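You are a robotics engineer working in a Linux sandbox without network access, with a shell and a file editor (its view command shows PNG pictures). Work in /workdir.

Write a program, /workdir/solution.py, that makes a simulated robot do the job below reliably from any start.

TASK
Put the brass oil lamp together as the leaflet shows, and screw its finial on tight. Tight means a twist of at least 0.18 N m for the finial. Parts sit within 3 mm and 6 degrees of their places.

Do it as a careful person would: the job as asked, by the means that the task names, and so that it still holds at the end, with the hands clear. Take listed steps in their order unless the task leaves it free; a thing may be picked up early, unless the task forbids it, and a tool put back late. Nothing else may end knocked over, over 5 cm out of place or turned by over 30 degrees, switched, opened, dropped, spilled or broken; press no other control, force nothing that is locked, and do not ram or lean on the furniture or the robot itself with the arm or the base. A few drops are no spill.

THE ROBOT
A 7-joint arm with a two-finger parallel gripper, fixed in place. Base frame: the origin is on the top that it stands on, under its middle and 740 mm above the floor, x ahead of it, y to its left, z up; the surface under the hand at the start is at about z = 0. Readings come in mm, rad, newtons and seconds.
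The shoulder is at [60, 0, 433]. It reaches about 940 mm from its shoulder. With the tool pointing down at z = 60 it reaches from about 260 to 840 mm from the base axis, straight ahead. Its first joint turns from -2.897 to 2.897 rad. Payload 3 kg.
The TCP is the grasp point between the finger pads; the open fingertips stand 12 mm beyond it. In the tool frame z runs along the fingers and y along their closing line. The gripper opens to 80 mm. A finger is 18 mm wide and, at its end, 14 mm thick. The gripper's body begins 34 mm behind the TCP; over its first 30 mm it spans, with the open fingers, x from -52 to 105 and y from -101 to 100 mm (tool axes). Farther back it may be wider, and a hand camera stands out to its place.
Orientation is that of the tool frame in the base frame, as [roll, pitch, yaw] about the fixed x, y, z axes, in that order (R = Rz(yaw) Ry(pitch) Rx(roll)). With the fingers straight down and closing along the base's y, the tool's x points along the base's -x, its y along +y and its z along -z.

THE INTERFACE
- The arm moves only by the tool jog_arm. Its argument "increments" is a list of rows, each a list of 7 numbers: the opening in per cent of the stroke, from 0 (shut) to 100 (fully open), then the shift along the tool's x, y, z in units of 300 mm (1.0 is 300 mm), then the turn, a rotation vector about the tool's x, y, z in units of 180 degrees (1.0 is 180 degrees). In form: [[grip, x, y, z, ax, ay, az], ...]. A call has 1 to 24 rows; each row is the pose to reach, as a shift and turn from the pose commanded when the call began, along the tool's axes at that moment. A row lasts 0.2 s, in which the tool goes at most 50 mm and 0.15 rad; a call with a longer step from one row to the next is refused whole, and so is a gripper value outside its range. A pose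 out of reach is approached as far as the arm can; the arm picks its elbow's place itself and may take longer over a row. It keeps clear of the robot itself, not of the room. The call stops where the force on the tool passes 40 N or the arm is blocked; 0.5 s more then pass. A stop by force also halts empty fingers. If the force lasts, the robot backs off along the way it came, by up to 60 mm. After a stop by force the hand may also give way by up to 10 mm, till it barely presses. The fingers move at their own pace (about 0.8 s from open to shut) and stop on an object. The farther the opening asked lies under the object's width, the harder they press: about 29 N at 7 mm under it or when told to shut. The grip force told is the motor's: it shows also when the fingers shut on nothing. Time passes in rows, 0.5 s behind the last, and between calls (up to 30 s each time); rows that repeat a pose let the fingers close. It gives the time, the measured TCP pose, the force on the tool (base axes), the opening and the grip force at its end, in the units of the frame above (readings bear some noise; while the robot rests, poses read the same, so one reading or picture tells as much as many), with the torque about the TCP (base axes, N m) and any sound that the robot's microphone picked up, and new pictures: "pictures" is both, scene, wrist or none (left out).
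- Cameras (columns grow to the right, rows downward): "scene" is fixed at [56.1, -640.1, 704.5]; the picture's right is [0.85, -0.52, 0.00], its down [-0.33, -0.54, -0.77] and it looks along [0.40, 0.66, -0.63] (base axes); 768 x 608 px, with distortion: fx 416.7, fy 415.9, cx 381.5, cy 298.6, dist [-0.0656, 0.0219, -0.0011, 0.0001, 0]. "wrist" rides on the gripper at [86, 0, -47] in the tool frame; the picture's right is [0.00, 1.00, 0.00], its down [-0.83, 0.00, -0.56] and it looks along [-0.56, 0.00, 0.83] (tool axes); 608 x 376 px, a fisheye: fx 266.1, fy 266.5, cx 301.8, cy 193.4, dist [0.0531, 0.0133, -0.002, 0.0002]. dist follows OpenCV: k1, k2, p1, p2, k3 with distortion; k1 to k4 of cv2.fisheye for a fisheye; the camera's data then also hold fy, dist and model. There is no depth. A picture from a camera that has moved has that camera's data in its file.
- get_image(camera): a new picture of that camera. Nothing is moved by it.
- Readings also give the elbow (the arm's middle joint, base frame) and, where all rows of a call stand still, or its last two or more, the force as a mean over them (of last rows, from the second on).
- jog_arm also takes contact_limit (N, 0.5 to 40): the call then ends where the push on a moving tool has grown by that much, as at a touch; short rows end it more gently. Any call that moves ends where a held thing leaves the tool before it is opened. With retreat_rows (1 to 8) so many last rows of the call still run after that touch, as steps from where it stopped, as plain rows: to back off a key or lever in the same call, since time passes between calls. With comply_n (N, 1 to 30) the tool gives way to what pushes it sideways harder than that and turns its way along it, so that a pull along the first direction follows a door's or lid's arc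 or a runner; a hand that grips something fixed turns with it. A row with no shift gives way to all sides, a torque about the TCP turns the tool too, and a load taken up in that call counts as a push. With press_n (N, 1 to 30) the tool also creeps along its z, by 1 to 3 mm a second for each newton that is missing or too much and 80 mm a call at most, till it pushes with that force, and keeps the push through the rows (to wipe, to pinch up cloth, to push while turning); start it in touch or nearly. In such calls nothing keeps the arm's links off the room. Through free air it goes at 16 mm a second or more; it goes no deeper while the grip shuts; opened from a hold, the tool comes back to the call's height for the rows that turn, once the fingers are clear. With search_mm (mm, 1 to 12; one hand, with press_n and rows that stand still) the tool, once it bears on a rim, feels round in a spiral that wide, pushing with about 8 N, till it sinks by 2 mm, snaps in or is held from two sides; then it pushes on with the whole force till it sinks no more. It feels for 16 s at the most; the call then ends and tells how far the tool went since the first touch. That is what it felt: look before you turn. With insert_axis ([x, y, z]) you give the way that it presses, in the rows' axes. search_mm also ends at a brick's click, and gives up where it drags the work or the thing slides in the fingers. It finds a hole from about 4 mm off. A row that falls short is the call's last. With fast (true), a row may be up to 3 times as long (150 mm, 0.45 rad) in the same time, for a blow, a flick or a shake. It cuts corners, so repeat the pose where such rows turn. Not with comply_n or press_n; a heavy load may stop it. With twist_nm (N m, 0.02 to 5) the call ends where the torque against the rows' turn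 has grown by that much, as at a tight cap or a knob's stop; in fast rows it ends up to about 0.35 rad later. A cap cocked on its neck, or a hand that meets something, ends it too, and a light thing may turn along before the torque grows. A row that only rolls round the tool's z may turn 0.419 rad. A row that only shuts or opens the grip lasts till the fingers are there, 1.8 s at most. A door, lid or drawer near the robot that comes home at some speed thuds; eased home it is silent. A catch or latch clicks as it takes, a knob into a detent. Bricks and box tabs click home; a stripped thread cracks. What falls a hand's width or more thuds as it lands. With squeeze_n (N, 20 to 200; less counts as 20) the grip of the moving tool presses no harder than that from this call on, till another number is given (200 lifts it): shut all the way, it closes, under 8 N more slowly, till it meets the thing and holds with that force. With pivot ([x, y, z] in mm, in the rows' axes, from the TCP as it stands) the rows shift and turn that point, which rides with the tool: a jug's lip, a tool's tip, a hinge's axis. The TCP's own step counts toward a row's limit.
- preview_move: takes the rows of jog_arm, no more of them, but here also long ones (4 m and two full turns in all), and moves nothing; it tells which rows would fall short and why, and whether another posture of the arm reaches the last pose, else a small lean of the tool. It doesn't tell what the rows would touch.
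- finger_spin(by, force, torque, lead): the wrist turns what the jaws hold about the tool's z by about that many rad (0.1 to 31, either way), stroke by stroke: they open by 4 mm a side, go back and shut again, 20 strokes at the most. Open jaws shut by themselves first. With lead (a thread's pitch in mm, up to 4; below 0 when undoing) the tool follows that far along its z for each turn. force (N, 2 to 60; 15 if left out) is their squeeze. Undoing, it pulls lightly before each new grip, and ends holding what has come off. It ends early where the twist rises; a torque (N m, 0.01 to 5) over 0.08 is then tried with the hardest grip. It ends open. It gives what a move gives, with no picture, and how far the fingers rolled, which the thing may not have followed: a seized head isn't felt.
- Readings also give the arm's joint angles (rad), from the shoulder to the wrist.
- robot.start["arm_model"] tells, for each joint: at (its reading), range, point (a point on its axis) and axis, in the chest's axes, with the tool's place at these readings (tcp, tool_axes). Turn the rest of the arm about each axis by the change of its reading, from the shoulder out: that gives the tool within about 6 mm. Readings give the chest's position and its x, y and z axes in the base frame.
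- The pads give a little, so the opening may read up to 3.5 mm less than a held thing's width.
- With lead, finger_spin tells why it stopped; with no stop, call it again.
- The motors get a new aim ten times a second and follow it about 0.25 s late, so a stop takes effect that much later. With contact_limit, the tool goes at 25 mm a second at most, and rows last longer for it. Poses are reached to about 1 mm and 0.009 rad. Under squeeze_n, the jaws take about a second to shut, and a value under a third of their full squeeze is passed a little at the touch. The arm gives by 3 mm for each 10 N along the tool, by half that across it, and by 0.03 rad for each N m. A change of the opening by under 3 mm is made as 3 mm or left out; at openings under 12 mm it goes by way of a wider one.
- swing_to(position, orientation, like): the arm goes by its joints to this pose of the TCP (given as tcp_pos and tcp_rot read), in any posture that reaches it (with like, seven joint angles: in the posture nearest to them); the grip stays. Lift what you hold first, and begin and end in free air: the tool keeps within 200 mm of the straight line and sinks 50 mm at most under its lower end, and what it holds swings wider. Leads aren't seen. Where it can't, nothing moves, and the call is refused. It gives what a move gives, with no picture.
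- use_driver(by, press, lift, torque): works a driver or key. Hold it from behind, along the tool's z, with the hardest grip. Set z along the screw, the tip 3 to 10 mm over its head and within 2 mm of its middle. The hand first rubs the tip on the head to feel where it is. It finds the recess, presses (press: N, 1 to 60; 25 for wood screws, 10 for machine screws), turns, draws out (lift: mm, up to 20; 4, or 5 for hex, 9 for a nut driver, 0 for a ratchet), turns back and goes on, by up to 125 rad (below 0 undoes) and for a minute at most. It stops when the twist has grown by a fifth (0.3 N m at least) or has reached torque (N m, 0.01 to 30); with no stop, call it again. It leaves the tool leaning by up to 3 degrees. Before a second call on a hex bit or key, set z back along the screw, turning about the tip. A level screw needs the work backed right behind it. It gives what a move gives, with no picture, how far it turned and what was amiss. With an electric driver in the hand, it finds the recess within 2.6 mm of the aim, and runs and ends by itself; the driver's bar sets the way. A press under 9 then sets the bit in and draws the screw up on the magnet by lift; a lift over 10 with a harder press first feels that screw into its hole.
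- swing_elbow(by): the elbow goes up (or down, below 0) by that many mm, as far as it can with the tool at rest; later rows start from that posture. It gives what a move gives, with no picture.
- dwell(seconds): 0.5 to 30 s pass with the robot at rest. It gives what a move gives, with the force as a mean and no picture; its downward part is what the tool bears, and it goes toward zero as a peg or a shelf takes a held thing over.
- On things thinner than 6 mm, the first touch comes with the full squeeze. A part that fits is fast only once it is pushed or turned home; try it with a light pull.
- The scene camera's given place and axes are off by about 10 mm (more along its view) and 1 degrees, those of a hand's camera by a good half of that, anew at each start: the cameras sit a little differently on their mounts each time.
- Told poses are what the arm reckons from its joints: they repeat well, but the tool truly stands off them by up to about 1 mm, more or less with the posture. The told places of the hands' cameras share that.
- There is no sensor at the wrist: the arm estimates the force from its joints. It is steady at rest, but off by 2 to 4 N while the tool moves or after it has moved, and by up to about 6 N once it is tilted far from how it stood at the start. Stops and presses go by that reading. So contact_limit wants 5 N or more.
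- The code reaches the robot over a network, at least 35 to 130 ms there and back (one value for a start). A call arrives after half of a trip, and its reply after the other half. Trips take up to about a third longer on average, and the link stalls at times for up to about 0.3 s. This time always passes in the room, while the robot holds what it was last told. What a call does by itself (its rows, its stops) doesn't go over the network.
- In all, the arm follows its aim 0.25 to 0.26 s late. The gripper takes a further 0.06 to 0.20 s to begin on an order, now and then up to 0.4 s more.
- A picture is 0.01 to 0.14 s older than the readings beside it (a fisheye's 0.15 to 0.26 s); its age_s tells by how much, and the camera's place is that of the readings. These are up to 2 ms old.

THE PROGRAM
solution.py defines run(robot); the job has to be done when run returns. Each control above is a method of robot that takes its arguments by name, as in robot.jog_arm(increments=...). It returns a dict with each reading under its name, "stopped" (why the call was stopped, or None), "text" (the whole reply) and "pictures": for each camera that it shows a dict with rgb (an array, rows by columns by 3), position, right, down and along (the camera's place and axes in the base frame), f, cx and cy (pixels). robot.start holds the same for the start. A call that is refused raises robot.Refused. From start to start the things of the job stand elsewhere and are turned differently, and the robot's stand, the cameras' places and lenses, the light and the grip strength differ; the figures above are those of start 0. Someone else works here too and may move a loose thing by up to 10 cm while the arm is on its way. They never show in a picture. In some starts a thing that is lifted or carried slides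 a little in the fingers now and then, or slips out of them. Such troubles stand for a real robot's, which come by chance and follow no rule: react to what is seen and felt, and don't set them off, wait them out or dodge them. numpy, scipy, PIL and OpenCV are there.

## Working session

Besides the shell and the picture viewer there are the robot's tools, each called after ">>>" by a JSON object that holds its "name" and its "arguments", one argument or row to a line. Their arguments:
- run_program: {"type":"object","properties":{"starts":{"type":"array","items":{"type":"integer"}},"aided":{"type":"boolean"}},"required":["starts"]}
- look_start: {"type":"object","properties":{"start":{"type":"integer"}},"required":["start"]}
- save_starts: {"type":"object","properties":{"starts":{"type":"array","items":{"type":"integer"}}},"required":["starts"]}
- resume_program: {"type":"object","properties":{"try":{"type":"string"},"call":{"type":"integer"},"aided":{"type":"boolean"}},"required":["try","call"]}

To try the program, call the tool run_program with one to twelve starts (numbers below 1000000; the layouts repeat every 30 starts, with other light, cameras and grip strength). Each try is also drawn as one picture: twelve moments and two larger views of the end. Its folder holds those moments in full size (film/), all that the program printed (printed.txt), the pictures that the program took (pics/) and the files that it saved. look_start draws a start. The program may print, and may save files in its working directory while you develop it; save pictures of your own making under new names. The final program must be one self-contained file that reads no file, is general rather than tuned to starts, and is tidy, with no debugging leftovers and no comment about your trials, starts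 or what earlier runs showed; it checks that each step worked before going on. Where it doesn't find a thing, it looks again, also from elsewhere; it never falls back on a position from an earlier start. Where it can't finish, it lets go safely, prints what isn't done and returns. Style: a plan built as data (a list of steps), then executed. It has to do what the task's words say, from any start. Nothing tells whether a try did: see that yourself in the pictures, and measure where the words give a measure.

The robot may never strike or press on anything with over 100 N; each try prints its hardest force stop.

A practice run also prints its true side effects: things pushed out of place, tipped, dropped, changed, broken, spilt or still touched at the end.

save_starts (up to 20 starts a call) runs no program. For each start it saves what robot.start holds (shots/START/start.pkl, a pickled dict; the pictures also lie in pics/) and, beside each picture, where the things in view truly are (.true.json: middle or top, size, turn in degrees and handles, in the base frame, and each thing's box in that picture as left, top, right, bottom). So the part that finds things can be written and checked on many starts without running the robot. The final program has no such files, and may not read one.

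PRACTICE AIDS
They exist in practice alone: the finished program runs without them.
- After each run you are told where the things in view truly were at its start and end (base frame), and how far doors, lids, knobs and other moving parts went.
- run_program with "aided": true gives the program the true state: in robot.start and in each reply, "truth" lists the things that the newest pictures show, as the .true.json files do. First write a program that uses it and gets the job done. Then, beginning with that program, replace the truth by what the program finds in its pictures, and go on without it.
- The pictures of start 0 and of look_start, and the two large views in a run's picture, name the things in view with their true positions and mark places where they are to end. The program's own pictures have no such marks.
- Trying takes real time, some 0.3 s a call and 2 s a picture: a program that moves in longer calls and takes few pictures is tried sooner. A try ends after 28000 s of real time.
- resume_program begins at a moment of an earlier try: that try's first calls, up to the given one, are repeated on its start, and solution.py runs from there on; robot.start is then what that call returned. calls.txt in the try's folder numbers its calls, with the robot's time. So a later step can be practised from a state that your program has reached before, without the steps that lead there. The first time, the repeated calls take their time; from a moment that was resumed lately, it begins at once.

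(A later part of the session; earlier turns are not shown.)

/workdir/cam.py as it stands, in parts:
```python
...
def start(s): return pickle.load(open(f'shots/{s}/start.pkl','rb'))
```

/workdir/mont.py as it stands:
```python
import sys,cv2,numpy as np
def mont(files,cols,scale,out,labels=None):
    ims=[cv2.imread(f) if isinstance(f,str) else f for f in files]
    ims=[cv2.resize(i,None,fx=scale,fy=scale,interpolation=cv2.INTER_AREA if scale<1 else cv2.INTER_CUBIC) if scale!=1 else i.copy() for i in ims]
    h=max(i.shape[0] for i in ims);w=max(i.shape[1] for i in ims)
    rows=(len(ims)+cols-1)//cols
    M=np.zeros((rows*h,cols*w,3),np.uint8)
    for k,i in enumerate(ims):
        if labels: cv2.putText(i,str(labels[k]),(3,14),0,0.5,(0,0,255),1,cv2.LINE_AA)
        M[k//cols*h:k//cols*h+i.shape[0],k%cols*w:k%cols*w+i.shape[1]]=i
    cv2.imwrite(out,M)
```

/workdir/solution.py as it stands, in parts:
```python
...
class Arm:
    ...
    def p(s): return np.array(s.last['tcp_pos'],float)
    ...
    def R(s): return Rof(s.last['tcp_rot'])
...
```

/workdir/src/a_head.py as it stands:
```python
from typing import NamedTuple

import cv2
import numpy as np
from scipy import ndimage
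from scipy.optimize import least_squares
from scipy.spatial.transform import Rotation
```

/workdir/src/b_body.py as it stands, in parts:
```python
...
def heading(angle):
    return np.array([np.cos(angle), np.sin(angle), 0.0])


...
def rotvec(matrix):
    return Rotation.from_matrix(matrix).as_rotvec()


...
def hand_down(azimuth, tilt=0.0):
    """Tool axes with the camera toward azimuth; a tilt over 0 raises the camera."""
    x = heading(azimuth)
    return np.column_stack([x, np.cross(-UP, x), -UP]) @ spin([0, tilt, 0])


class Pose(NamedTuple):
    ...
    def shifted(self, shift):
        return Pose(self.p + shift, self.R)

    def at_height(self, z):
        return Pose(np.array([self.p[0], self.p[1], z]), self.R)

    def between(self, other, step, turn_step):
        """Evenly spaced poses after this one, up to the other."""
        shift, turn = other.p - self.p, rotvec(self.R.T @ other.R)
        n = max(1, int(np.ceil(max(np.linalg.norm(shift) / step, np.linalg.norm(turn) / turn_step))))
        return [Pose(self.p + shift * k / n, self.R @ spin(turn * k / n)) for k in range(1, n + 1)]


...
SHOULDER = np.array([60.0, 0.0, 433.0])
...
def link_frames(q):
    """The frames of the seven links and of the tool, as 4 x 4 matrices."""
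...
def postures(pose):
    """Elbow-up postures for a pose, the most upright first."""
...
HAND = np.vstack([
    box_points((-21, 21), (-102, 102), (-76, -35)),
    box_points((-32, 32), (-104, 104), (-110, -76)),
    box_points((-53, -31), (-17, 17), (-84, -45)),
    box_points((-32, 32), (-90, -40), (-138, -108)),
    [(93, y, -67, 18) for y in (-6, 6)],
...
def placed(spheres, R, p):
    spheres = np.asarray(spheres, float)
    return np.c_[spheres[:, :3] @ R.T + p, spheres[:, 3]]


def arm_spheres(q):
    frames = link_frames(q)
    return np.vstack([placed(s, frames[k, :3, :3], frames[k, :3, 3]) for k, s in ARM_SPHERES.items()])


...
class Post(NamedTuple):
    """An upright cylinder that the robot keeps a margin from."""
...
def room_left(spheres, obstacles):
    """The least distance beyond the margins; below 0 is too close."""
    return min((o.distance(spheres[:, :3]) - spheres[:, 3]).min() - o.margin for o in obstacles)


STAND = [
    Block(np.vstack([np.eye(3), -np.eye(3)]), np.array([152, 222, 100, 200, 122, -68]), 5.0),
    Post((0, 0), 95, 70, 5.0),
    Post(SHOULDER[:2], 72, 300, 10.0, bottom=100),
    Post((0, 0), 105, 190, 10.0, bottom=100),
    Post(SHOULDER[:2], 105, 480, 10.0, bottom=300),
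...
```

```bash
cd /workdir; cat > explore.py <<'E'
import pickle
def brief(r): return ' '.join(l for l in r['text'].split('\n') if not l.startswith(('chest','joints allow','elbow','joint angles')))
class A:
    def __init__(s,robot): s.r=robot;s.last=robot.start;s.grip=100;s.log=[]
    @property
    def pose(s): return Pose(np.array(s.last['tcp_pos'],float),Rotation.from_euler('xyz',s.last['tcp_rot']).as_matrix())
    def keep(s,r,tag=''):
        s.last=r
        if r.get('pictures'): s.log.append((tag,r))
        return r
    def go(s,to,step=35,tag=None,gap=None,**kw):
        if gap is not None: s.grip=min(100,gap/0.8)
        while True:
            h=s.pose;W=h.between(to,step,0.12);m=W[:23]
            rows=[[float(v) for v in (s.grip,*(h.R.T@(w.p-h.p)/300),*(rotvec(h.R.T@w.R)/np.pi))] for w in m]
            r=s.keep(s.r.jog_arm(increments=rows+rows[-1:],pictures='wrist' if tag and len(W)<=23 else 'none',**kw),tag)
            if r['stopped']: print('STOPPED',r['stopped'])
            if len(W)<=23 or r['stopped']: return r
    def swing(s,to,q=None):
        if q is None: q=next(postures(to))
        s.keep(s.r.swing_to(position=[float(v) for v in to.p],orientation=[float(v) for v in Rotation.from_matrix(to.R).as_euler('xyz')],like=[float(v) for v in q]))
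        print('swing',(np.array(s.last['joint angles'])-q).round(2),s.last['time'])
def run(robot):
    a=A(robot)
    try: job(robot,a)
    finally: pickle.dump(a.log,open('log.pkl','wb'))
def job(robot,a):
    T={t['name']:t for t in robot.start['truth']}
    a.go(a.pose.at_height(360))
    Lc=np.array(T['lamp foot']['centre'])*[1,1,0];Lb=np.arctan2(Lc[1],Lc[0]-60)
    obs=STAND+[Post(Lc[:2],55,210,10),Post((678,-82),120,265,10)]
    azL=Lb+np.pi+0.9
    LP=Pose(Lc,hand_down(azL))
    a.swing(LP.at_height(360))
    for h in (300,225):
        for d in (-1.8,0,1.8):
            a.go(Pose(Lc+[0,0,h],hand_down(azL+d/2)));a.go(Pose(Lc+[0,0,h],hand_down(azL+d)),tag='cal')
    for k in range(4):
        r=a.go(a.pose.shifted([0.3,0,0]),tag='small');print(r['tcp_pos'],r['pictures']['wrist']['position'])
    a.go(LP.at_height(360))
    for n,w,hz in [('bell piece',40,14),('vase piece',36,17),('disc piece',46,14),('spool piece',24,14),('large oil dish',20,26),('ball piece',30,15),('small oil dish',20,25),('cone piece',30,14)]:
        t=T[n];c=np.array(t['centre'])*[1,1,0];b=np.arctan2(c[1],c[0]-60)
        def cands():
            for tl in (0,0.15,0.3):
                for d in sorted(np.arange(-3.14,3.1,0.26),key=abs):
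                    G=Pose(c+[0,0,hz+6*tl],hand_down(b+np.pi+d,tl))
                    if min(room_left(placed(HAND,G.R,G.p+[0,0,h]),obs) for h in range(0,150,30))<0: continue
                    for q in postures(G):
                        if room_left(arm_spheres(q)[4:],obs[-2:])>0: yield G,tl
        G,tl=next(cands());print(n,tl)
        rr=np.clip(np.hypot(c[0]-60,c[1]),340,680);H=Pose(SHOULDER*[1,1,0]+rr*heading(b)+[0,0,360],G.R)
        a.swing(H)
        a.go(G.shifted(-110*G.R[:,2]),tag='look '+n,gap=w+(10 if 'dish' in n else 20))
        a.go(G.shifted(-35*G.R[:,2]),tag='pre '+n)
        a.go(G,step=10,tag='at '+n)
        r=a.go(a.pose,gap=0,squeeze_n=40,tag='shut '+n);print(brief(r))
        a.go(G.shifted(-50*G.R[:,2]),tag='lift '+n)
        a.go(G.shifted(-110*G.R[:,2]));a.go(H)
        P=Pose(Lc,hand_down(azL,tl));hz=G.p[2]
        a.swing(P.at_height(360))
        a.go(P.at_height(207+hz+25),tag='hover '+n)
        r=a.go(P.at_height(207+hz+5),tag='near '+n);print(brief(r))
        lo=max(180,{'small oil dish':163,'cone piece':185}.get(n,0)+hz)
        r=a.go(P.at_height(lo),step=3,contact_limit=6,tag='in '+n);print(brief(r))
        if r['stopped'] and a.pose.p[2]>lo+5:
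            r=a.keep(robot.jog_arm(increments=[[0,0,0,0,0,0,0]]*3,press_n=8,search_mm=3,pictures='wrist'),'search '+n);print(brief(r))
            r=a.go(a.pose.at_height(lo),step=3,contact_limit=6,tag='in '+n);print(brief(r))
        r=a.go(a.pose,gap=w+12,tag='open '+n);print(brief(r))
        print([(t['name'],t['centre'],t['tilt']) for t in r['truth'] if t['name'] in (n,'lamp foot')])
        a.go(P.at_height(250),tag='after '+n);a.go(P.at_height(360))
E
cat src/a_head.py src/b_body.py explore.py > solution.py
```

```text
(no output)
```

>>> {"name": "run_program", "arguments": {
  "starts": [12],
  "aided": true
}}

```text
start 12: the program crashed; ended at 117 s after 58 calls; force stops 0; side effects: oil disc is still touched; picture: runs/007_start12/film.png
truly, at the start (base frame, mm): lamp foot middle [476.0, 79.0, 103.0], turned -153.0 degrees; bell piece middle [280.0, -8.0, 9.0], turned -168.0 degrees; vase piece middle [731.0, 270.0, 15.0], turned -6.0 degrees; disc piece middle [322.0, -103.0, 6.0], turned -146.0 degrees; spool piece middle [566.0, 196.0, 12.0], turned -32.0 degrees; large oil dish middle [168.0, -223.0, 13.0], turned -146.0 degrees; ball piece middle [527.0, 289.0, 10.0], turned 103.0 degrees; small oil dish middle [312.0, 131.0, 11.0], turned -60.0 degrees; cone piece middle [373.0, -21.0, 6.0], turned 38.0 degrees; finial middle [338.0, 323.0, 14.0], turned -177.0 degrees; leaflet middle [678.0, -82.0, 133.0], turned -138.0 degrees
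truly, at the end (base frame, mm): lamp foot middle [476.0, 79.0, 103.0], turned -153.0 degrees; bell piece middle [476.0, 79.0, 41.0], turned -103.0 degrees; vase piece middle [476.0, 79.0, 65.0], turned 36.0 degrees; disc piece middle [375.0, -125.0, 352.0], turned -146.0 degrees; spool piece middle [566.0, 196.0, 12.0], turned -32.0 degrees; large oil dish middle [168.0, -223.0, 13.0], turned -146.0 degrees; ball piece middle [527.0, 289.0, 10.0], turned 103.0 degrees; small oil dish middle [312.0, 131.0, 11.0], turned -60.0 degrees; cone piece middle [373.0, -21.0, 6.0], turned 38.0 degrees; finial middle [338.0, 323.0, 14.0], turned -177.0 degrees; leaflet middle [678.0, -82.0, 133.0], turned -138.0 degrees
: [3.141, -0.152, -2.056] contact_force: [-2.0, 1.3, -0.9] mean force: [-2.04, 1.27, -1.07] moment: [0.02, -0.21, 0.19] finger_gap: 52.2 finger_force: 0.0 heard: thud
[('lamp foot', [476.0, 79.0, 103.0], 0), ('bell piece', [476.0, 79.0, 41.0], 0)]
vase piece 0
swing [-0.    0.    0.01 -0.   -0.01  0.    0.  ] 75.2
time: 81.9 tcp_pos: [731.6, 270.2, 17.1] tcp_rot: [3.141, 0.003, -2.78] contact_force: [-2.2, 1.0, 0.3] mean force: [-2.37, 0.98, 0.5] moment: [0.08, -0.18, 0.11] finger_gap: 35.4 finger_force: 24.6
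swing [ 0.02  0.   -0.02  0.   -0.01 -0.    0.01] 88.9
time: 91.5 tcp_pos: [476.6, 79.3, 229.5] tcp_rot: [-3.141, 0.0, -2.049] contact_force: [-3.0, 0.2, -2.4] moment: [0.17, -0.35, 0.0] finger_gap: 35.4 finger_force: 24.3
time: 95.7 tcp_pos: [475.8, 79.0, 180.0] tcp_rot: [-3.141, 0.002, -2.049] contact_force: [-0.9, 0.4, 0.5] moment: [0.25, -0.02, 0.02] finger_gap: 35.4 finger_force: 24.0
time: 96.9 tcp_pos: [475.8, 79.0, 179.8] tcp_rot: [-3.141, 0.002, -2.049] contact_force: [-1.0, -0.1, 2.0] mean force: [-0.94, -0.12, 1.63] moment: [0.29, -0.01, 0.04] finger_gap: 48.3 finger_force: 0.0 heard: thud
[('lamp foot', [476.0, 79.0, 103.0], 0), ('vase piece', [476.0, 79.0, 65.0], 0)]
disc piece 0
swing [-0. -0.  0.  0.  0. -0. -0.] 102.0
time: 110.0 tcp_pos: [321.7, -103.2, 14.4] tcp_rot: [-3.138, 0.002, 2.749] contact_force: [-1.3, 1.4, -0.5] mean force: [-1.2, 1.31, -0.58] moment: [0.07, -0.19, 0.09] finger_gap: 44.9 finger_force: 24.2
Traceback (most recent call last):
  File "solution.py", line 231, in run
    try: job(robot,a)
         ~~~^^^^^^^^^
  File "solution.py", line 266, in job
    a.swing(P.at_height(360))
    ~~~~~~~^^^^^^^^^^^^^^^^^^
  File "solution.py", line 227, in swing
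    s.keep(s.r.swing_to(position=[float(v) for v in to.p],orientation=[float(v) for v in Rotation.from_matrix(to.R).as_euler('xyz')],like=[float(v) for v in q]))
           ~~~~~~~~~~~~^^^^^^^^^^^^^^^^^^^^^^^^^^^^^^^^^^^^^^^^^^^^^^^^^^^^^^^^^^^^^^^^^^^^^^^^^^^^^^^^^^^^^^^^^^^^^^^^^^^^^^^^^^^^^^^^^^^^^^^^^^^^^^^^^^^^^^^^^
Refused: it found no way there; nothing moved
```

```bash
cd /workdir; head -c 2600 runs/007_start12/printed.txt; python3 - <<'E'
import pickle
from mont import mont
L=pickle.load(open('runs/007_start12/log.pkl','rb'))
S=[(t,r) for t,r in L if t.split()[0] in('pre','shut','hover','near','in') and 'disc' not in t]
mont([r['pictures']['wrist']['rgb'][130:,160:460,::-1] for t,r in S],5,1.25,'tmp/a.png',[t for t,r in S])
print(L[-1][1]['joint angles'])
E
```

```text
swing [ 0.    0.   -0.   -0.   -0.01  0.01  0.  ] 3.2
[475.8, 78.7, 224.6] [558.2  57.6 272.3]
[476.5, 79.5, 224.5] [559.3  58.4 272.1]
[476.5, 79.5, 224.5] [559.3  58.3 272.2]
[477.1, 78.6, 225.6] [559.8  57.5 273.1]
bell piece 0.15
swing [ 0.  0. -0. -0.  0.  0.  0.] 45.2
time: 54.0 tcp_pos: [279.5, -8.2, 15.4] tcp_rot: [3.136, -0.154, 3.091] contact_force: [-1.1, 1.4, 0.3] mean force: [-1.13, 1.35, 0.74] moment: [0.0, -0.16, 0.1] finger_gap: 39.1 finger_force: 24.3
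swing [-0.01 -0.    0.01  0.    0.   -0.    0.  ] 62.1
time: 64.7 tcp_pos: [476.2, 79.0, 226.3] tcp_rot: [3.135, -0.147, -2.056] contact_force: [-2.6, 0.0, -1.8] moment: [0.27, -0.18, 0.12] finger_gap: 39.1 finger_force: 23.9
time: 68.8 tcp_pos: [476.0, 79.0, 180.2] tcp_rot: [3.141, -0.152, -2.056] contact_force: [-2.2, 1.2, -2.4] moment: [0.04, -0.23, 0.19] finger_gap: 39.1 finger_force: 23.6
time: 70.0 tcp_pos: [476.0, 79.0, 180.2] tcp_rot: [3.141, -0.152, -2.056] contact_force: [-2.0, 1.3, -0.9] mean force: [-2.04, 1.27, -1.07] moment: [0.02, -0.21, 0.19] finger_gap: 52.2 finger_force: 0.0 heard: thud
[('lamp foot', [476.0, 79.0, 103.0], 0), ('bell piece', [476.0, 79.0, 41.0], 0)]
vase piece 0
swing [-0.    0.    0.01 -0.   -0.01  0.    0.  ] 75.2
time: 81.9 tcp_pos: [731.6, 270.2, 17.1] tcp_rot: [3.141, 0.003, -2.78] contact_force: [-2.2, 1.0, 0.3] mean force: [-2.37, 0.98, 0.5] moment: [0.08, -0.18, 0.11] finger_gap: 35.4 finger_force: 24.6
swing [ 0.02  0.   -0.02  0.   -0.01 -0.    0.01] 88.9
time: 91.5 tcp_pos: [476.6, 79.3, 229.5] tcp_rot: [-3.141, 0.0, -2.049] contact_force: [-3.0, 0.2, -2.4] moment: [0.17, -0.35, 0.0] finger_gap: 35.4 finger_force: 24.3
time: 95.7 tcp_pos: [475.8, 79.0, 180.0] tcp_rot: [-3.141, 0.002, -2.049] contact_force: [-0.9, 0.4, 0.5] moment: [0.25, -0.02, 0.02] finger_gap: 35.4 finger_force: 24.0
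time: 96.9 tcp_pos: [475.8, 79.0, 179.8] tcp_rot: [-3.141, 0.002, -2.049] contact_force: [-1.0, -0.1, 2.0] mean force: [-0.94, -0.12, 1.63] moment: [0.29, -0.01, 0.04] finger_gap: 48.3 finger_force: 0.0 heard: thud
[('lamp foot', [476.0, 79.0, 103.0], 0), ('vase piece', [476.0, 79.0, 65.0], 0)]
disc piece 0
swing [-0. -0.  0.  0.  0. -0. -0.] 102.0
time: 110.0 tcp_pos: [321.7, -103.2, 14.4] tcp_rot: [-3.138, 0.002, 2.749] contact_force: [-1.3, 1.4, -0.5] mean force: [-1.2, 1.31, -0.58] moment: [0.07, -0.19, 0.09] finger_gap: 44.9 finger_force: 24.2
Traceback (most recent call last):
```

View /workdir/tmp/a.png

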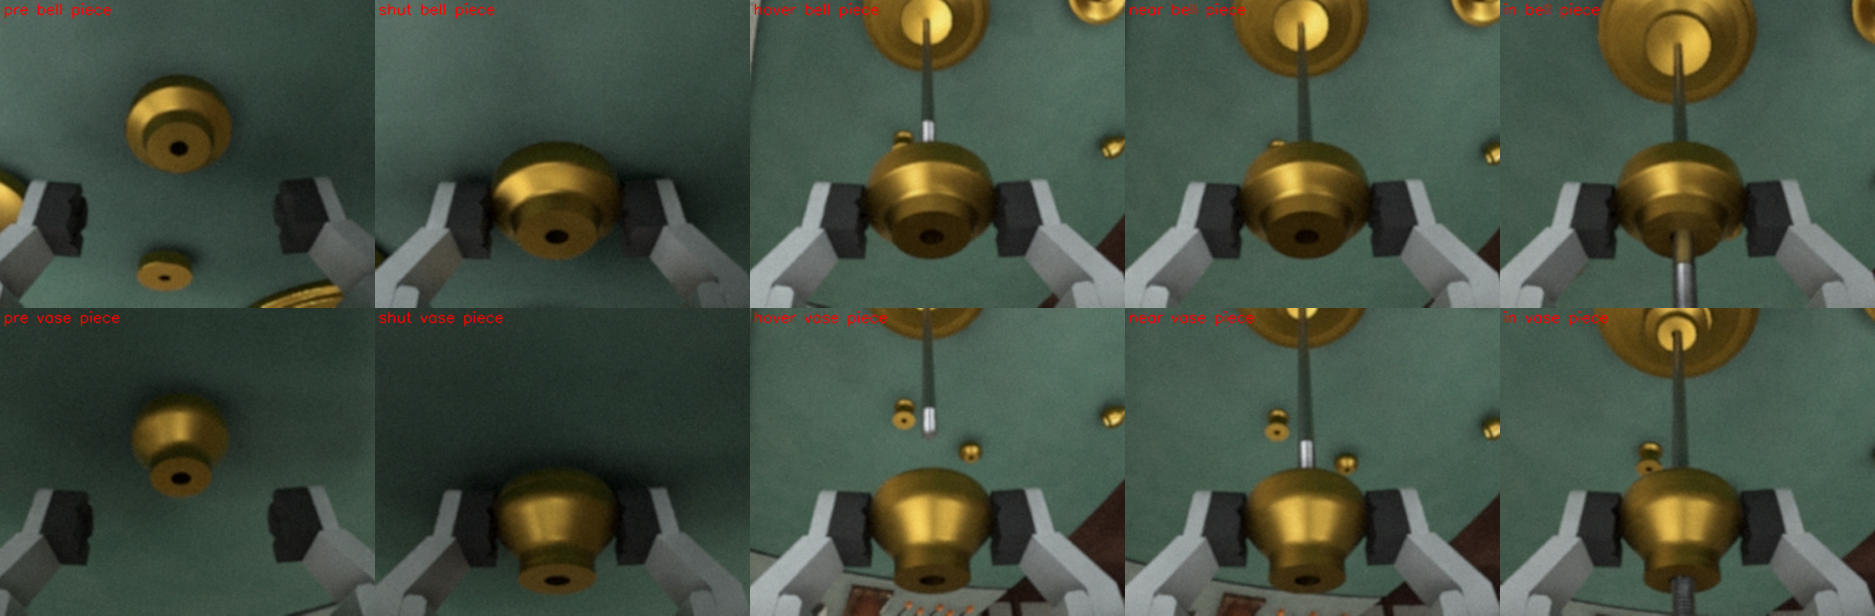

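```bash
cd /workdir; tail -5 runs/007_start12/calls.txt; python3 - <<'E'
s=open('explore.py').read()
i=s.index('def job')
open('exp_base.py','w').write(s[:i])
E
cat > job.py <<'E'
def job(robot,a):
    a.grip=0
    print(robot.start['text'])
    Lc=np.array([476,79,0.]);Lb=np.arctan2(Lc[1],Lc[0]-60);azL=Lb+np.pi+0.9
    P=Pose(Lc,hand_down(azL))
    for name,to in (('lamp',P.at_height(360)),('same',a.pose),('lamp400',P.at_height(400)),('lamp',P.at_height(360))):
        print(name,[q.round(2) for q in postures(to)])
        try: a.swing(to)
        except robot.Refused as e: print(e)
        print(a.last['joint angles'])
    h=a.pose
    for tgt in [(176,50,17,0.4+np.pi,0.7),(176,50,17,0.4+np.pi,0.5),(176,50,17,0.4+np.pi,0.3),(170,165,17,np.pi,0.7),(170,165,17,np.pi,0.5),(170,165,17,np.pi,0.3),(100,180,105,np.pi+1,0.0),(100,200,80,np.pi+1,0.3),(825,337,17,0.4,0.6)]:
        w=Pose(np.array(tgt[:3],float),hand_down(*tgt[3:]))
        r=robot.preview_move(increments=[[0.0,*map(float,h.R.T@(x.p-h.p)/300),*map(float,rotvec(h.R.T@x.R)/np.pi)] for x in (w.shifted(-150*w.R[:,2]),w)])
        print(tgt,r['text'],list(r))
E
cat src/a_head.py src/b_body.py exp_base.py job.py > solution.py
```

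```text
53 108.1 s jog_arm
54 110.0 s jog_arm
55 111.2 s jog_arm
56 112.5 s jog_arm
57 117.1 s jog_arm
```

>>> {"name": "resume_program", "arguments": {
  "try": "runs/007_start12",
  "call": 57,
  "aided": true
}}

```text
start 12: the program ran to its end; ended at 118 s after 13 calls; force stops 0; side effects: oil disc is still touched; picture: runs/008_start12/film.png
truly, at the start (base frame, mm): lamp foot middle [476.0, 79.0, 103.0], turned -153.0 degrees; bell piece middle [280.0, -8.0, 9.0], turned -168.0 degrees; vase piece middle [731.0, 270.0, 15.0], turned -6.0 degrees; disc piece middle [322.0, -103.0, 6.0], turned -146.0 degrees; spool piece middle [566.0, 196.0, 12.0], turned -32.0 degrees; large oil dish middle [168.0, -223.0, 13.0], turned -146.0 degrees; ball piece middle [527.0, 289.0, 10.0], turned 103.0 degrees; small oil dish middle [312.0, 131.0, 11.0], turned -60.0 degrees; cone piece middle [373.0, -21.0, 6.0], turned 38.0 degrees; finial middle [338.0, 323.0, 14.0], turned -177.0 degrees; leaflet middle [678.0, -82.0, 133.0], turned -138.0 degrees
truly, at the end (base frame, mm): lamp foot middle [476.0, 79.0, 103.0], turned -153.0 degrees; bell piece middle [476.0, 79.0, 41.0], turned -103.0 degrees; vase piece middle [476.0, 79.0, 65.0], turned 36.0 degrees; disc piece middle [375.0, -125.0, 352.0], turned -146.0 degrees; spool piece middle [566.0, 196.0, 12.0], turned -32.0 degrees; large oil dish middle [168.0, -223.0, 13.0], turned -146.0 degrees; ball piece middle [527.0, 289.0, 10.0], turned 103.0 degrees; small oil dish middle [312.0, 131.0, 11.0], turned -60.0 degrees; cone piece middle [373.0, -21.0, 6.0], turned 38.0 degrees; finial middle [338.0, 323.0, 14.0], turned -177.0 degrees; leaflet middle [678.0, -82.0,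 133.0], turned -138.0 degrees
 -0.74]), array([-0.34, -0.32,  0.53,  2.57,  0.21,  0.86, -1.06])]
it found no way there; nothing moved
[1.738, 1.012, -2.129, 2.749, 0.862, 1.243, -0.667]
(176, 50, 17, 3.541592653589793, 0.7) would fall short: row 2 (row 2: the arm would meet the robot's body; short by 23.0 mm and 0.0 rad; no clear posture reaches the last pose from here; it does with the tool turned by [-0.209, 0.122, 0.122] rad about the base axes) ['stopped', 'text', 'would fall short', 'truth', 'pictures']
(176, 50, 17, 3.541592653589793, 0.5) would fall short: row 2 (row 2: the arm would meet the robot's body; short by 77.0 mm and 0.0 rad; no clear posture reaches the last pose from here; it does with the tool turned by [-0.436, 0.209, 0.175] rad about the base axes) ['stopped', 'text', 'would fall short', 'truth', 'pictures']
(176, 50, 17, 3.541592653589793, 0.3) would fall short: row 1, 2 (row 1: joint 2, 4 at its end (1 is at the shoulder); short by 121.0 mm and 0.314 rad; no clear posture reaches the last pose from here; it does with the tool turned by [-0.209, 0.489, 0.0] rad about the base axes) ['stopped', 'text', 'would fall short', 'truth', 'pictures']
(170, 165, 17, 3.141592653589793, 0.7) every row is in reach ['stopped', 'text', 'every row is in reach', 'truth', 'pictures']
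(170, 165, 17, 3.141592653589793, 0.5) every row is in reach ['stopped', 'text', 'every row is in reach', 'truth', 'pictures']
(170, 165, 17, 3.141592653589793, 0.3) would fall short: row 1, 2 (row 1: the arm would meet the robot's body; short by 116.0 mm and 0.14 rad; no clear posture reaches the last pose from here; it does with the tool turned by [0.0, 0.262, 0.0] rad about the base axes) ['stopped', 'text', 'would fall short', 'truth', 'pictures']
(100, 180, 105, 4.141592653589793, 0.0) would fall short: row 1, 2 (row 1: joint 2, 4 at its end (1 is at the shoulder); short by 291.0 mm and 0.96 rad; no clear posture reaches the last pose from here) ['stopped', 'text', 'would fall short', 'truth', 'pictures']
(100, 200, 80, 4.141592653589793, 0.3) would fall short: row 1, 2 (row 1: the arm would meet the robot's body; short by 288.0 mm and 0.89 rad; no clear posture reaches the last pose from here) ['stopped', 'text', 'would fall short', 'truth', 'pictures']
(825, 337, 17, 0.4, 0.6) would fall short: row 1, 2 (row 1: joint 7 at its end (1 is at the shoulder); short by 6.0 mm and 0.017 rad; another posture of the arm reaches the last pose) ['stopped', 'text', 'would fall short', 'truth', 'pictures']
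```

```bash
cd /workdir; head -c 1900 runs/008_start12/printed.txt
```

```text
time: 117.1
tcp_pos: [375.4, -124.7, 360.3]
tcp_rot: [-3.142, 0.005, 2.754]
contact_force: [-1.0, 0.4, -2.3]
moment: [0.14, 0.03, -0.02]
finger_gap: 44.9
finger_force: 23.8
joint angles: [1.738, 1.012, -2.129, 2.749, 0.862, 1.243, -0.667]
elbow: [88.1, 252.8, 638.1]
joints allow a turn about the tool's z of: [2.967, -3.491]
chest position: [0.2, 0.3, 433.0]
chest axes: [[1.0, 0.0, 0.0], [0.0, 1.0, 0.0], [0.0, 0.0, 1.0]]
lamp [array([ 0.19, -0.28,  0.  ,  2.57,  0.  ,  0.85, -0.9 ]), array([ 0.72, -0.32, -0.53,  2.57, -0.21,  0.86, -0.74]), array([-0.34, -0.32,  0.53,  2.57,  0.21,  0.86, -1.06])]
it found no way there; nothing moved
[1.738, 1.012, -2.129, 2.749, 0.862, 1.243, -0.667]
same [array([-0.38, -0.57,  0.  ,  2.82,  0.  ,  0.89,  0.01]), array([ 0.08, -0.63, -0.48,  2.81, -0.34,  0.93,  0.28]), array([-0.83, -0.63,  0.48,  2.81,  0.35,  0.93, -0.26])]
it found no way there; nothing moved
[1.738, 1.012, -2.129, 2.749, 0.862, 1.243, -0.667]
lamp400 [array([ 0.19, -0.34,  0.  ,  2.52,  0.  ,  0.96, -0.9 ]), array([ 0.72, -0.39, -0.52,  2.51, -0.23,  0.98, -0.72]), array([-0.35, -0.39,  0.52,  2.51,  0.23,  0.98, -1.08])]
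it found no way there; nothing moved
[1.738, 1.012, -2.129, 2.749, 0.862, 1.243, -0.667]
lamp [array([ 0.19, -0.28,  0.  ,  2.57,  0.  ,  0.85, -0.9 ]), array([ 0.72, -0.32, -0.53,  2.57, -0.21,  0.86, -0.74]), array([-0.34, -0.32,  0.53,  2.57,  0.21,  0.86, -1.06])]
it found no way there; nothing moved
[1.738, 1.012, -2.129, 2.749, 0.862, 1.243, -0.667]
(176, 50, 17, 3.541592653589793, 0.7) would fall short: row 2 (row 2: the arm would meet the robot's body; short by 23.0 mm and 0.0 rad; no clear posture reaches the last pose from here; it does with the tool turned by [-0.209, 0.122, 0.122] rad about the base axes) ['stopped', 'text', 'would fall short', 'truth', 'pictures']
(176, 50, 17, 3.541592653589793, 0.5) would fall short: row 2 (row 2:
```

View /workdir/runs/008_start12/film.png

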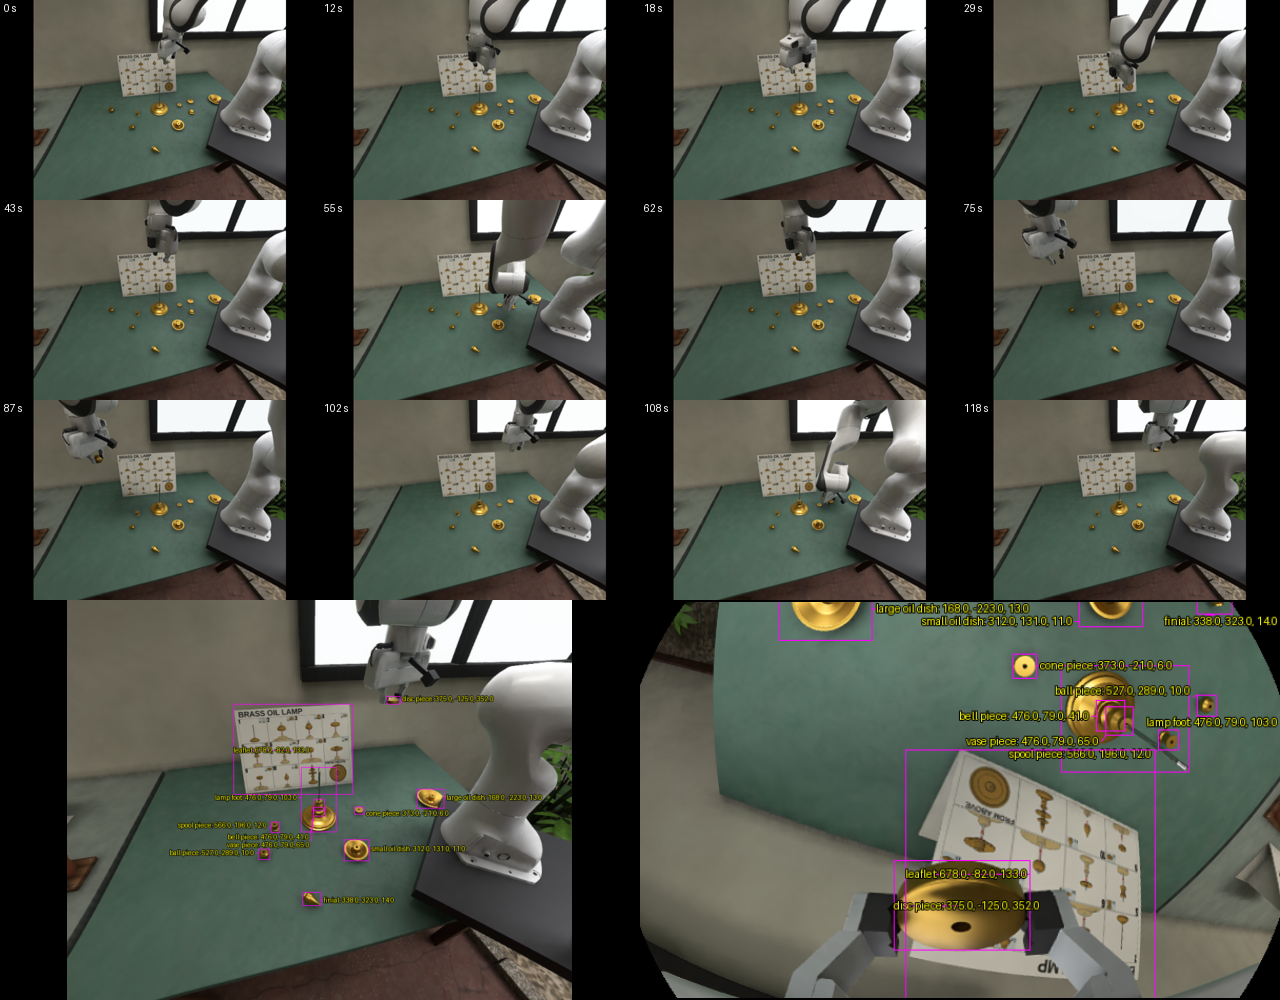

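```bash
cd /workdir; python3 - <<'E'
import pickle
L=pickle.load(open('runs/007_start12/log.pkl','rb'))
for t,r in L:
    if t.split()[0] in ('look','at','lift','near'): print(t,r['joint angles'])
s=open('exp_base.py').read()
a=s.index('    def swing');b=s.index('def run')
s=s[:a]+'''    def swing_q(s,q,depth=0):
        F=link_frames(q)[7]
        try: s.keep(s.r.swing_to(position=[float(v) for v in F[:3,3]],orientation=[float(v) for v in Rotation.from_matrix(F[:3,:3]).as_euler('xyz')],like=[float(v) for v in q]))
        except s.r.Refused as e:
            print('refused',depth,q.round(2))
            if depth>2: raise
            s.swing_q((q+s.last['joint angles'])/2,depth+1);s.swing_q(q,depth+1);return
        print('swing',(np.array(s.last['joint angles'])-q).round(2),s.last['time'])
    def swing(s,to,q=None):
        if q is None: q=next(postures(to))
        q0=np.array(s.last['joint angles'])
        if abs(q0[2]-q[2])>1.2:
            for v in (q0,q): s.swing_q(np.array([v[0],0,v[2],2.0,0,1.14,v[6]]))
        s.swing_q(q)
'''+s[b:]
open('exp_base.py','w').write(s)
E
cat > job.py <<'E'
def job(robot,a):
    a.grip=0
    T={'spool piece':(566,196,0),'large oil dish':(168,-223,0),'ball piece':(527,289,0),'small oil dish':(312,131,0),'cone piece':(373,-21,0)}
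    Lc=np.array([476,79,0.]);Lb=np.arctan2(Lc[1],Lc[0]-60);azL=Lb+np.pi+0.9
    obs=STAND+[Post(Lc[:2],55,210,10),Post((678,-82),120,265,10)]
    for n,w,hz in [('disc piece',46,14),('spool piece',24,14),('large oil dish',20,26),('ball piece',30,15),('small oil dish',20,25),('cone piece',30,14)]:
        tl=0
        if n in T:
            c=np.array(T[n],float);b=np.arctan2(c[1],c[0]-60)
            def cands():
                for tl in (0,0.15,0.3):
                    for d in sorted(np.arange(-3.14,3.1,0.26),key=abs):
                        G=Pose(c+[0,0,hz+6*tl],hand_down(b+np.pi+d,tl))
                        if min(room_left(placed(HAND,G.R,G.p+[0,0,h]),obs) for h in range(0,150,30))<0: continue
                        for q in postures(G):
                            if room_left(arm_spheres(q)[4:],obs[-2:])>0 and q[5]>-0.3 and abs(q[2])<0.2: yield G,tl
            G,tl=next(cands());print(n,tl)
            rr=np.clip(np.hypot(c[0]-60,c[1]),380,680);H=Pose(SHOULDER*[1,1,0]+rr*heading(b)+[0,0,360],G.R)
            a.swing(H)
            a.go(G.shifted(-110*G.R[:,2]),tag='look '+n,gap=w+(10 if 'dish' in n else 20))
            a.go(G.shifted(-35*G.R[:,2]),tag='pre '+n)
            a.go(G,step=10,tag='at '+n,contact_limit=8)
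            r=a.go(a.pose,gap=0,squeeze_n=40,tag='shut '+n);print(brief(r))
            a.go(G.shifted(-50*G.R[:,2]),tag='lift '+n)
            a.go(G.shifted(-110*G.R[:,2]));a.go(H);hz=G.p[2]
        P=Pose(Lc,hand_down(azL,tl))
        a.swing(P.at_height(360))
        a.go(P.at_height(207+hz+45),tag='hover '+n)
        r=a.go(P.at_height(207+hz+5),tag='near '+n)
        lo=max(180,{'small oil dish':163,'cone piece':185}.get(n,0)+hz)
        r=a.go(P.at_height(lo),step=3,contact_limit=6,tag='in '+n);print(brief(r))
        if r['stopped'] and a.pose.p[2]>lo+5:
            r=a.keep(robot.jog_arm(increments=[[0,0,0,0,0,0,0]]*3,press_n=8,search_mm=3,pictures='wrist'),'search '+n);print(brief(r))
            r=a.go(a.pose.at_height(lo),step=3,contact_limit=6,tag='in '+n);print(brief(r))
        r=a.go(a.pose,gap=w+12,tag='open '+n);print(r.get('heard'))
        print([(t['name'],t['centre'],t['tilt']) for t in r['truth'] if t['name'] in (n,'lamp foot')])
        a.go(P.at_height(250),tag='after '+n);a.go(P.at_height(360))
    az=np.radians(-177);c=np.array([338,323,17.])+3*heading(az)
    G=Pose(c,hand_down(az,-0.5))
    a.swing(G.at_height(360))
    a.go(G.shifted(-110*G.R[:,2]),tag='look fin',gap=47)
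    a.go(G.shifted(-35*G.R[:,2]),tag='pre fin')
    a.go(G,step=10,tag='at fin',contact_limit=8)
    r=a.go(a.pose,gap=0,squeeze_n=40,tag='shut fin');print(brief(r))
    a.go(G.at_height(80),tag='lift fin')
    S=Pose(np.array([338,323,80.]),hand_down(az,np.pi/2-0.5))
    r=a.go(S,tag='turned fin');print(r['joint angles'],[t for t in r['truth'] if t['name']=='finial'])
    a.go(S.at_height(35))
    r=a.go(S.at_height(23),step=2,contact_limit=6,tag='set fin');print(brief(r))
    r=a.go(a.pose,gap=45,tag='open fin')
    r=a.go(a.pose.shifted(-60*S.R[:,2]),tag='back fin');print([t for t in r['truth'] if t['name']=='finial'])
    f=[t for t in r['truth'] if t['name']=='finial'][0]
    G=Pose(np.array([*f['centre'][:2],18.]),hand_down(az))
    a.go(G.at_height(120),tag='look fin2');a.go(G.at_height(60),tag='pre fin2');a.go(G,step=10,contact_limit=8,tag='at fin2')
    r=a.go(a.pose,gap=0,squeeze_n=40,tag='shut fin2');print(brief(r))
    a.go(G.at_height(360))
    P=Pose(Lc,hand_down(azL));a.swing(P.at_height(360))
    a.go(P.at_height(260),tag='hover fin');a.go(P.at_height(230),tag='near fin')
    r=a.go(P.at_height(210),step=2,contact_limit=6,tag='in fin');print(brief(r),[t for t in r['truth'] if t['name']=='finial'])
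E
cat src/a_head.py src/b_body.py exp_base.py job.py > solution.py
```

```text
look bell piece [-2.185, -0.278, 2.499, 2.96, 1.162, 0.237, -0.787]
at bell piece [-2.086, -0.878, 2.597, 2.693, 1.951, 0.559, -1.321]
lift bell piece [-2.042, -0.675, 2.503, 2.798, 1.752, 0.473, -1.194]
near bell piece [0.347, 0.073, -0.138, 2.585, -0.176, 0.592, -0.724]
look vase piece [0.375, 0.958, 0.01, 1.398, -0.014, 0.787, 0.031]
at vase piece [0.374, 1.218, 0.012, 1.225, -0.017, 0.696, 0.03]
lift vase piece [0.372, 1.087, 0.014, 1.326, -0.017, 0.728, 0.031]
near vase piece [0.206, 0.037, -0.017, 2.653, 0.003, 0.452, -0.908]
look disc piece [-0.264, 0.258, 0.164, 2.908, 1.122, -0.045, -0.834]
at disc piece [-0.787, 0.867, 0.485, 2.731, 0.78, -0.532, -0.771]
lift disc piece [-0.74, 0.627, 0.513, 2.824, 0.899, -0.372, -0.773]
```

>>> {"name": "resume_program", "arguments": {
  "try": "runs/007_start12",
  "call": 57,
  "aided": true
}}

```text
start 12: the program did not end by itself; ended at 22223 s after 21845 calls; force stops 1, the hardest at 40 N; side effects: oil finial is still touched; oil big dish was dropped, not set down; oil vase was dropped, not set down; oil bell was dropped, not set down; picture: runs/009_start12/film.png
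truly, at the start (base frame, mm): lamp foot middle [476.0, 79.0, 103.0], turned -153.0 degrees; bell piece middle [280.0, -8.0, 9.0], turned -168.0 degrees; vase piece middle [731.0, 270.0, 15.0], turned -6.0 degrees; disc piece middle [322.0, -103.0, 6.0], turned -146.0 degrees; spool piece middle [566.0, 196.0, 12.0], turned -32.0 degrees; large oil dish middle [168.0, -223.0, 13.0], turned -146.0 degrees; ball piece middle [527.0, 289.0, 10.0], turned 103.0 degrees; small oil dish middle [312.0, 131.0, 11.0], turned -60.0 degrees; cone piece middle [373.0, -21.0, 6.0], turned 38.0 degrees; finial middle [338.0, 323.0, 14.0], turned -177.0 degrees; leaflet middle [678.0, -82.0, 133.0], turned -138.0 degrees
truly, at the end (base frame, mm): lamp foot middle [476.0, 79.0, 103.0], turned -153.0 degrees; bell piece middle [476.0, 79.0, 41.0], turned -103.0 degrees; vase piece middle [476.0, 79.0, 65.0], turned 36.0 degrees; disc piece middle [476.0, 79.0, 86.0], turned -61.0 degrees; spool piece middle [476.0, 79.0, 104.0], turned 29.0 degrees; large oil dish middle [453.0, -17.0, 14.0], turned -55.0 degrees; ball piece middle [476.0, 79.0, 126.0], turned 136.0 degrees; small oil dish middle [338.0, 129.0, 11.0], turned -58.0 degrees; cone piece middle [476.0, 79.0, 142.0], turned 91.0 degrees; finial middle [338.0, 323.0, 73.0], turned -41.0 degrees
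e tool passed its limit at 40 N (the readings are from after the stop); the commanded pose is now the measured one
time: 257.9 tcp_pos: [475.8, 79.7, 219.6] tcp_rot: [-3.14, -0.15, -2.061] contact_force: [-1.2, 0.7, -0.3] moment: [0.17, -0.15, 0.04] finger_gap: 0.0 finger_force: 18.1 stops so far: 1, the hardest at 40 N stopped in row 8: the force on the tool passed its limit at 40 N (the readings are from after the stop); the commanded pose is now the measured one
time: 274.9 tcp_pos: [470.6, 81.0, 219.8] tcp_rot: [-3.129, -0.145, -2.108] contact_force: [-2.3, 1.1, 5.8] mean force: [-2.41, 0.6, 7.82] moment: [0.19, -0.24, 0.05] finger_gap: 0.0 finger_force: 18.0 the tool went since the first touch: [-5.4, 1.2, 0.1] stops so far: 1, the hardest at 40 N
STOPPED stopped in row 2: the force on the tool changed by as much as was asked; the commanded pose now lies on the row's line, as far along as the tool got
time: 276.0 tcp_pos: [469.7, 80.6, 219.8] tcp_rot: [-3.129, -0.15, -2.096] contact_force: [-2.1, 0.2, 1.8] moment: [0.29, -0.15, 0.02] finger_gap: 0.0 finger_force: 17.3 stops so far: 1, the hardest at 40 N stopped in row 2: the force on the tool changed by as much as was asked; the commanded pose now lies on the row's line, as far along as the tool got
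None
[('lamp foot', [476.0, 79.0, 103.0], 0), ('small oil dish', [338.0, 129.0, 11.0], 0)]
cone piece 0.15
swing [ 0.  0. -0. -0.  0. -0.  0.] 281.7
time: 289.0 tcp_pos: [373.1, -20.9, 14.6] tcp_rot: [3.14, -0.145, -2.969] contact_force: [-0.5, -0.6, -0.7] mean force: [-0.71, -0.3, -0.39] moment: [0.26, -0.04, 0.05] finger_gap: 28.8 finger_force: 24.0 stops so far: 1, the hardest at 40 N
swing [-0.01  0.    0.02 -0.    0.   -0.    0.  ] 295.2
time: 300.6 tcp_pos: [476.4, 79.3, 200.1] tcp_rot: [3.141, -0.15, -2.056] contact_force: [-1.0, 0.6, -0.8] moment: [-0.02, -0.12, 0.11] finger_gap: 28.8 finger_force: 23.9 stops so far: 1, the hardest at 40 N
None
[('lamp foot', [476.0, 79.0, 103.0], 0), ('cone piece', [476.0, 79.0, 142.0], 0)]
swing [-0.02  0.01  0.02  0.    0.01 -0.01 -0.01] 308.7
time: 318.5 tcp_pos: [334.9, 322.2, 16.5] tcp_rot: [-3.142, 0.501, -3.091] contact_force: [-0.3, 1.5, 0.2] mean force: [-0.2, 1.72, 0.23] moment: [-0.02, 0.05, 0.0] finger_gap: 26.5 finger_force: 23.3 stops so far: 1, the hardest at 40 N
[-2.025, -0.56, 2.854, 2.574, -0.494, -0.094, 1.318] [{'name': 'finial', 'centre': [338.0, 323.0, 75.0], 'size': [27.0, 27.0, 44.0], 'yaw': -8.0, 'tilt': 70, 'foot_top_z': [54.0, 96.0]}]
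```

```bash
cd /workdir; cut -c1-420 runs/009_start12/printed.txt | head -42; ls -la runs/009_start12 | head -20; df -h . | tail -1
```

```text
swing [-0.11 -0.    0.11 -0.   -0.    0.01  0.01] 119.5
swing [ 1.54  0.   -1.54  0.   -0.    0.    0.01] 123.5
swing [ 0. -0. -0.  0. -0. -0. -0.] 126.9
time: 133.5 tcp_pos: [475.9, 79.2, 180.2] tcp_rot: [3.141, -0.002, -2.051] contact_force: [-1.4, -1.5, -0.3] moment: [0.33, -0.08, 0.21] finger_gap: 44.9 finger_force: 24.2
thud
[('lamp foot', [476.0, 79.0, 103.0], 0), ('disc piece', [476.0, 79.0, 86.0], 0)]
spool piece 0
swing [-0.04 -0.    0.04  0.   -0.   -0.    0.  ] 140.0
time: 147.2 tcp_pos: [566.0, 195.3, 14.3] tcp_rot: [-3.14, -0.005, -3.049] contact_force: [-1.0, 1.8, -0.8] mean force: [-0.93, 1.66, -0.71] moment: [0.07, -0.25, 0.12] finger_gap: 22.8 finger_force: 23.9
swing [ 0.03  0.   -0.03 -0.   -0.01  0.    0.01] 154.3
time: 160.9 tcp_pos: [476.4, 79.2, 180.2] tcp_rot: [3.14, -0.002, -2.052] contact_force: [-1.8, 0.4, -0.3] moment: [0.19, -0.27, 0.05] finger_gap: 21.9 finger_force: 24.2
None
[('lamp foot', [476.0, 79.0, 103.0], 0), ('spool piece', [476.0, 79.0, 104.0], 0)]
large oil dish 0.15
swing [ 0.03  0.   -0.03  0.   -0.01 -0.    0.01] 167.9
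time: 175.5 tcp_pos: [167.7, -222.8, 27.1] tcp_rot: [-3.138, -0.15, 1.991] contact_force: [-1.8, 2.5, 0.0] mean force: [-1.78, 2.05, 0.13] moment: [-0.05, -0.21, 0.12] finger_gap: 21.4 finger_force: 24.0
swing [-0.3  -0.03 -0.    0.02  0.01  0.02  0.19] 183.0
STOPPED stopped in row 9: the force on the tool changed by as much as was asked; the commanded pose now lies on the row's line, as far along as the tool got
time: 188.3 tcp_pos: [476.5, 79.2, 219.7] tcp_rot: [3.142, -0.15, -2.052] contact_force: [-2.0, 0.8, 1.7] moment: [0.17, -0.28, 0.06] finger_gap: 0.0 finger_force: 18.4 stopped in row 9: the force on the tool changed by as much as was asked; the commanded pose now lies on the row's line, as far along as the tool got
time: 205.4 tcp_pos: [478.3, 84.6, 218.9] tcp_rot: [-3.142, -0.153, -2.072] contact_force: [-4.9, 0.1, 5.1] mean force: [-2.06, 0.99, 7.52] moment: [0.11, -0.22, -0.02] finger_gap: 0.0 finger_force: 18.3 the tool went since the first touch: [1.6, 5.6, -0.9]
STOPPED stopped in row 2: the force on the tool changed by as much as was asked; the commanded pose now lies on the row's line, as far along as the tool got
time: 206.5 tcp_pos: [478.1, 84.8, 218.8] tcp_rot: [3.142, -0.155, -2.063] contact_force: [-1.5, 1.1, 0.7] moment: [0.05, -0.01, -0.06] finger_gap: 0.0 finger_force: 18.9 stopped in row 2: the force on the tool changed by as much as was asked; the commanded pose now lies on the row's line, as far along as the tool got
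None
[('lamp foot', [476.0, 79.0, 103.0], 0), ('large oil dish', [453.0, -16.0, 14.0], 2)]
ball piece 0
swing [ 0.  0.  0. -0.  0. -0.  0.] 212.6
time: 219.9 tcp_pos: [526.9, 289.1, 14.6] tcp_rot: [3.141, 0.002, -2.607] contact_force: [-1.3, 1.5, 0.4] mean force: [-1.43, 1.55, 0.39] moment: [-0.04, -0.21, 0.18] finger_gap: 29.2 finger_force: 24.3
swing [-0.  0. -0. -0.  0.  0. -0.] 226.5
time: 233.2 tcp_pos: [476.1, 79.2, 179.9] tcp_rot: [3.136, 0.0, -2.049] contact_force: [-2.8, -0.5, 1.5] moment: [0.18, -0.22, 0.02] finger_gap: 29.2 finger_force: 24.2
None
[('lamp foot', [476.0, 79.0, 103.0], 0), ('ball piece', [476.0, 79.0, 126.0], 0)]
small oil dish 0.15
swing [-0.01  0.    0.01 -0.    0.    0.   -0.  ] 239.7
time: 246.8 tcp_pos: [311.8, 130.6, 26.8] tcp_rot: [-3.136, -0.146, -2.684] contact_force: [-1.7, -1.2, 0.1] mean force: [-1.53, -1.11, 0.32] moment: [0.17, -0.04, 0.04] finger_gap: 21.6 finger_force: 24.5
STOPPED stopped in row 3: the held thing left the tool; the commanded pose is now the measured one
swing [-0.  0.  0.  0. -0. -0. -0.] 253.2
STOPPED stopped in row 8: the force on the tool passed its limit at 40 N (the readings are from after the stop); the commanded pose is now the measured one
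time: 257.9 tcp_pos: [475.8, 79.7, 219.6] tcp_rot: [-3.14, -0.15, -2.061] contact_force: [-1.2, 0.7, -0.3] moment: [0.17, -0.15, 0.04] finger_gap: 0.0 finger_force: 18.1 stops so far: 1, the hardest at 40 N stopped in row 8: the force on the tool passed its limit at 40 N (the readings are from after the stop); the commanded pose is now the measured one
time: 274.9 tcp_pos: [470.6, 81.0, 219.8] tcp_rot: [-3.129, -0.145, -2.108] contact_force: [-2.3, 1.1, 5.8] mean force: [-2.41, 0.6, 7.82] moment: [0.19, -0.24, 0.05] finger_gap: 0.0 finger_force: 18.0 the tool went since the first touch: [-5.4, 1.2, 0.1] stops so far: 1, the hardest at 40 N
STOPPED stopped in row 2: the force on the tool changed by as much as was asked; the commanded pose now lies on the row's line, as far along as the tool got
time: 276.0 tcp_pos: [469.7, 80.6, 219.8] tcp_rot: [-3.129, -0.15, -2.096] contact_force: [-2.1, 0.2, 1.8] moment: [0.29, -0.15, 0.02] finger_gap: 0.0 finger_force: 17.3 stops so far: 1, the hardest at 40 N stopped in row 2: the force on the tool changed by as much as was asked; the commanded pose now lies on the row's line, as far along as the tool got
None
total 1432
drwxr-xr-x 4 agent agent   4096 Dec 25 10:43 .
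drwxr-xr-x 9 agent agent   4096 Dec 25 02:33 ..
-rw-r--r-- 1 agent agent 503931 Jan  1  1970 calls.txt
drwxr-xr-x 2 agent agent   4096 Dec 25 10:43 film
-rw-r--r-- 1 agent agent 916137 Jan  1  1970 film.png
drwxr-xr-x 2 agent agent   4096 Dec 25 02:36 pics
-rw-r--r-- 1 agent agent   6160 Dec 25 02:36 printed.txt
-rw-r--r-- 1 agent agent  13180 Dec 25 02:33 solution.py
/dev/vda        252G  1.6G   80G   2% /
```

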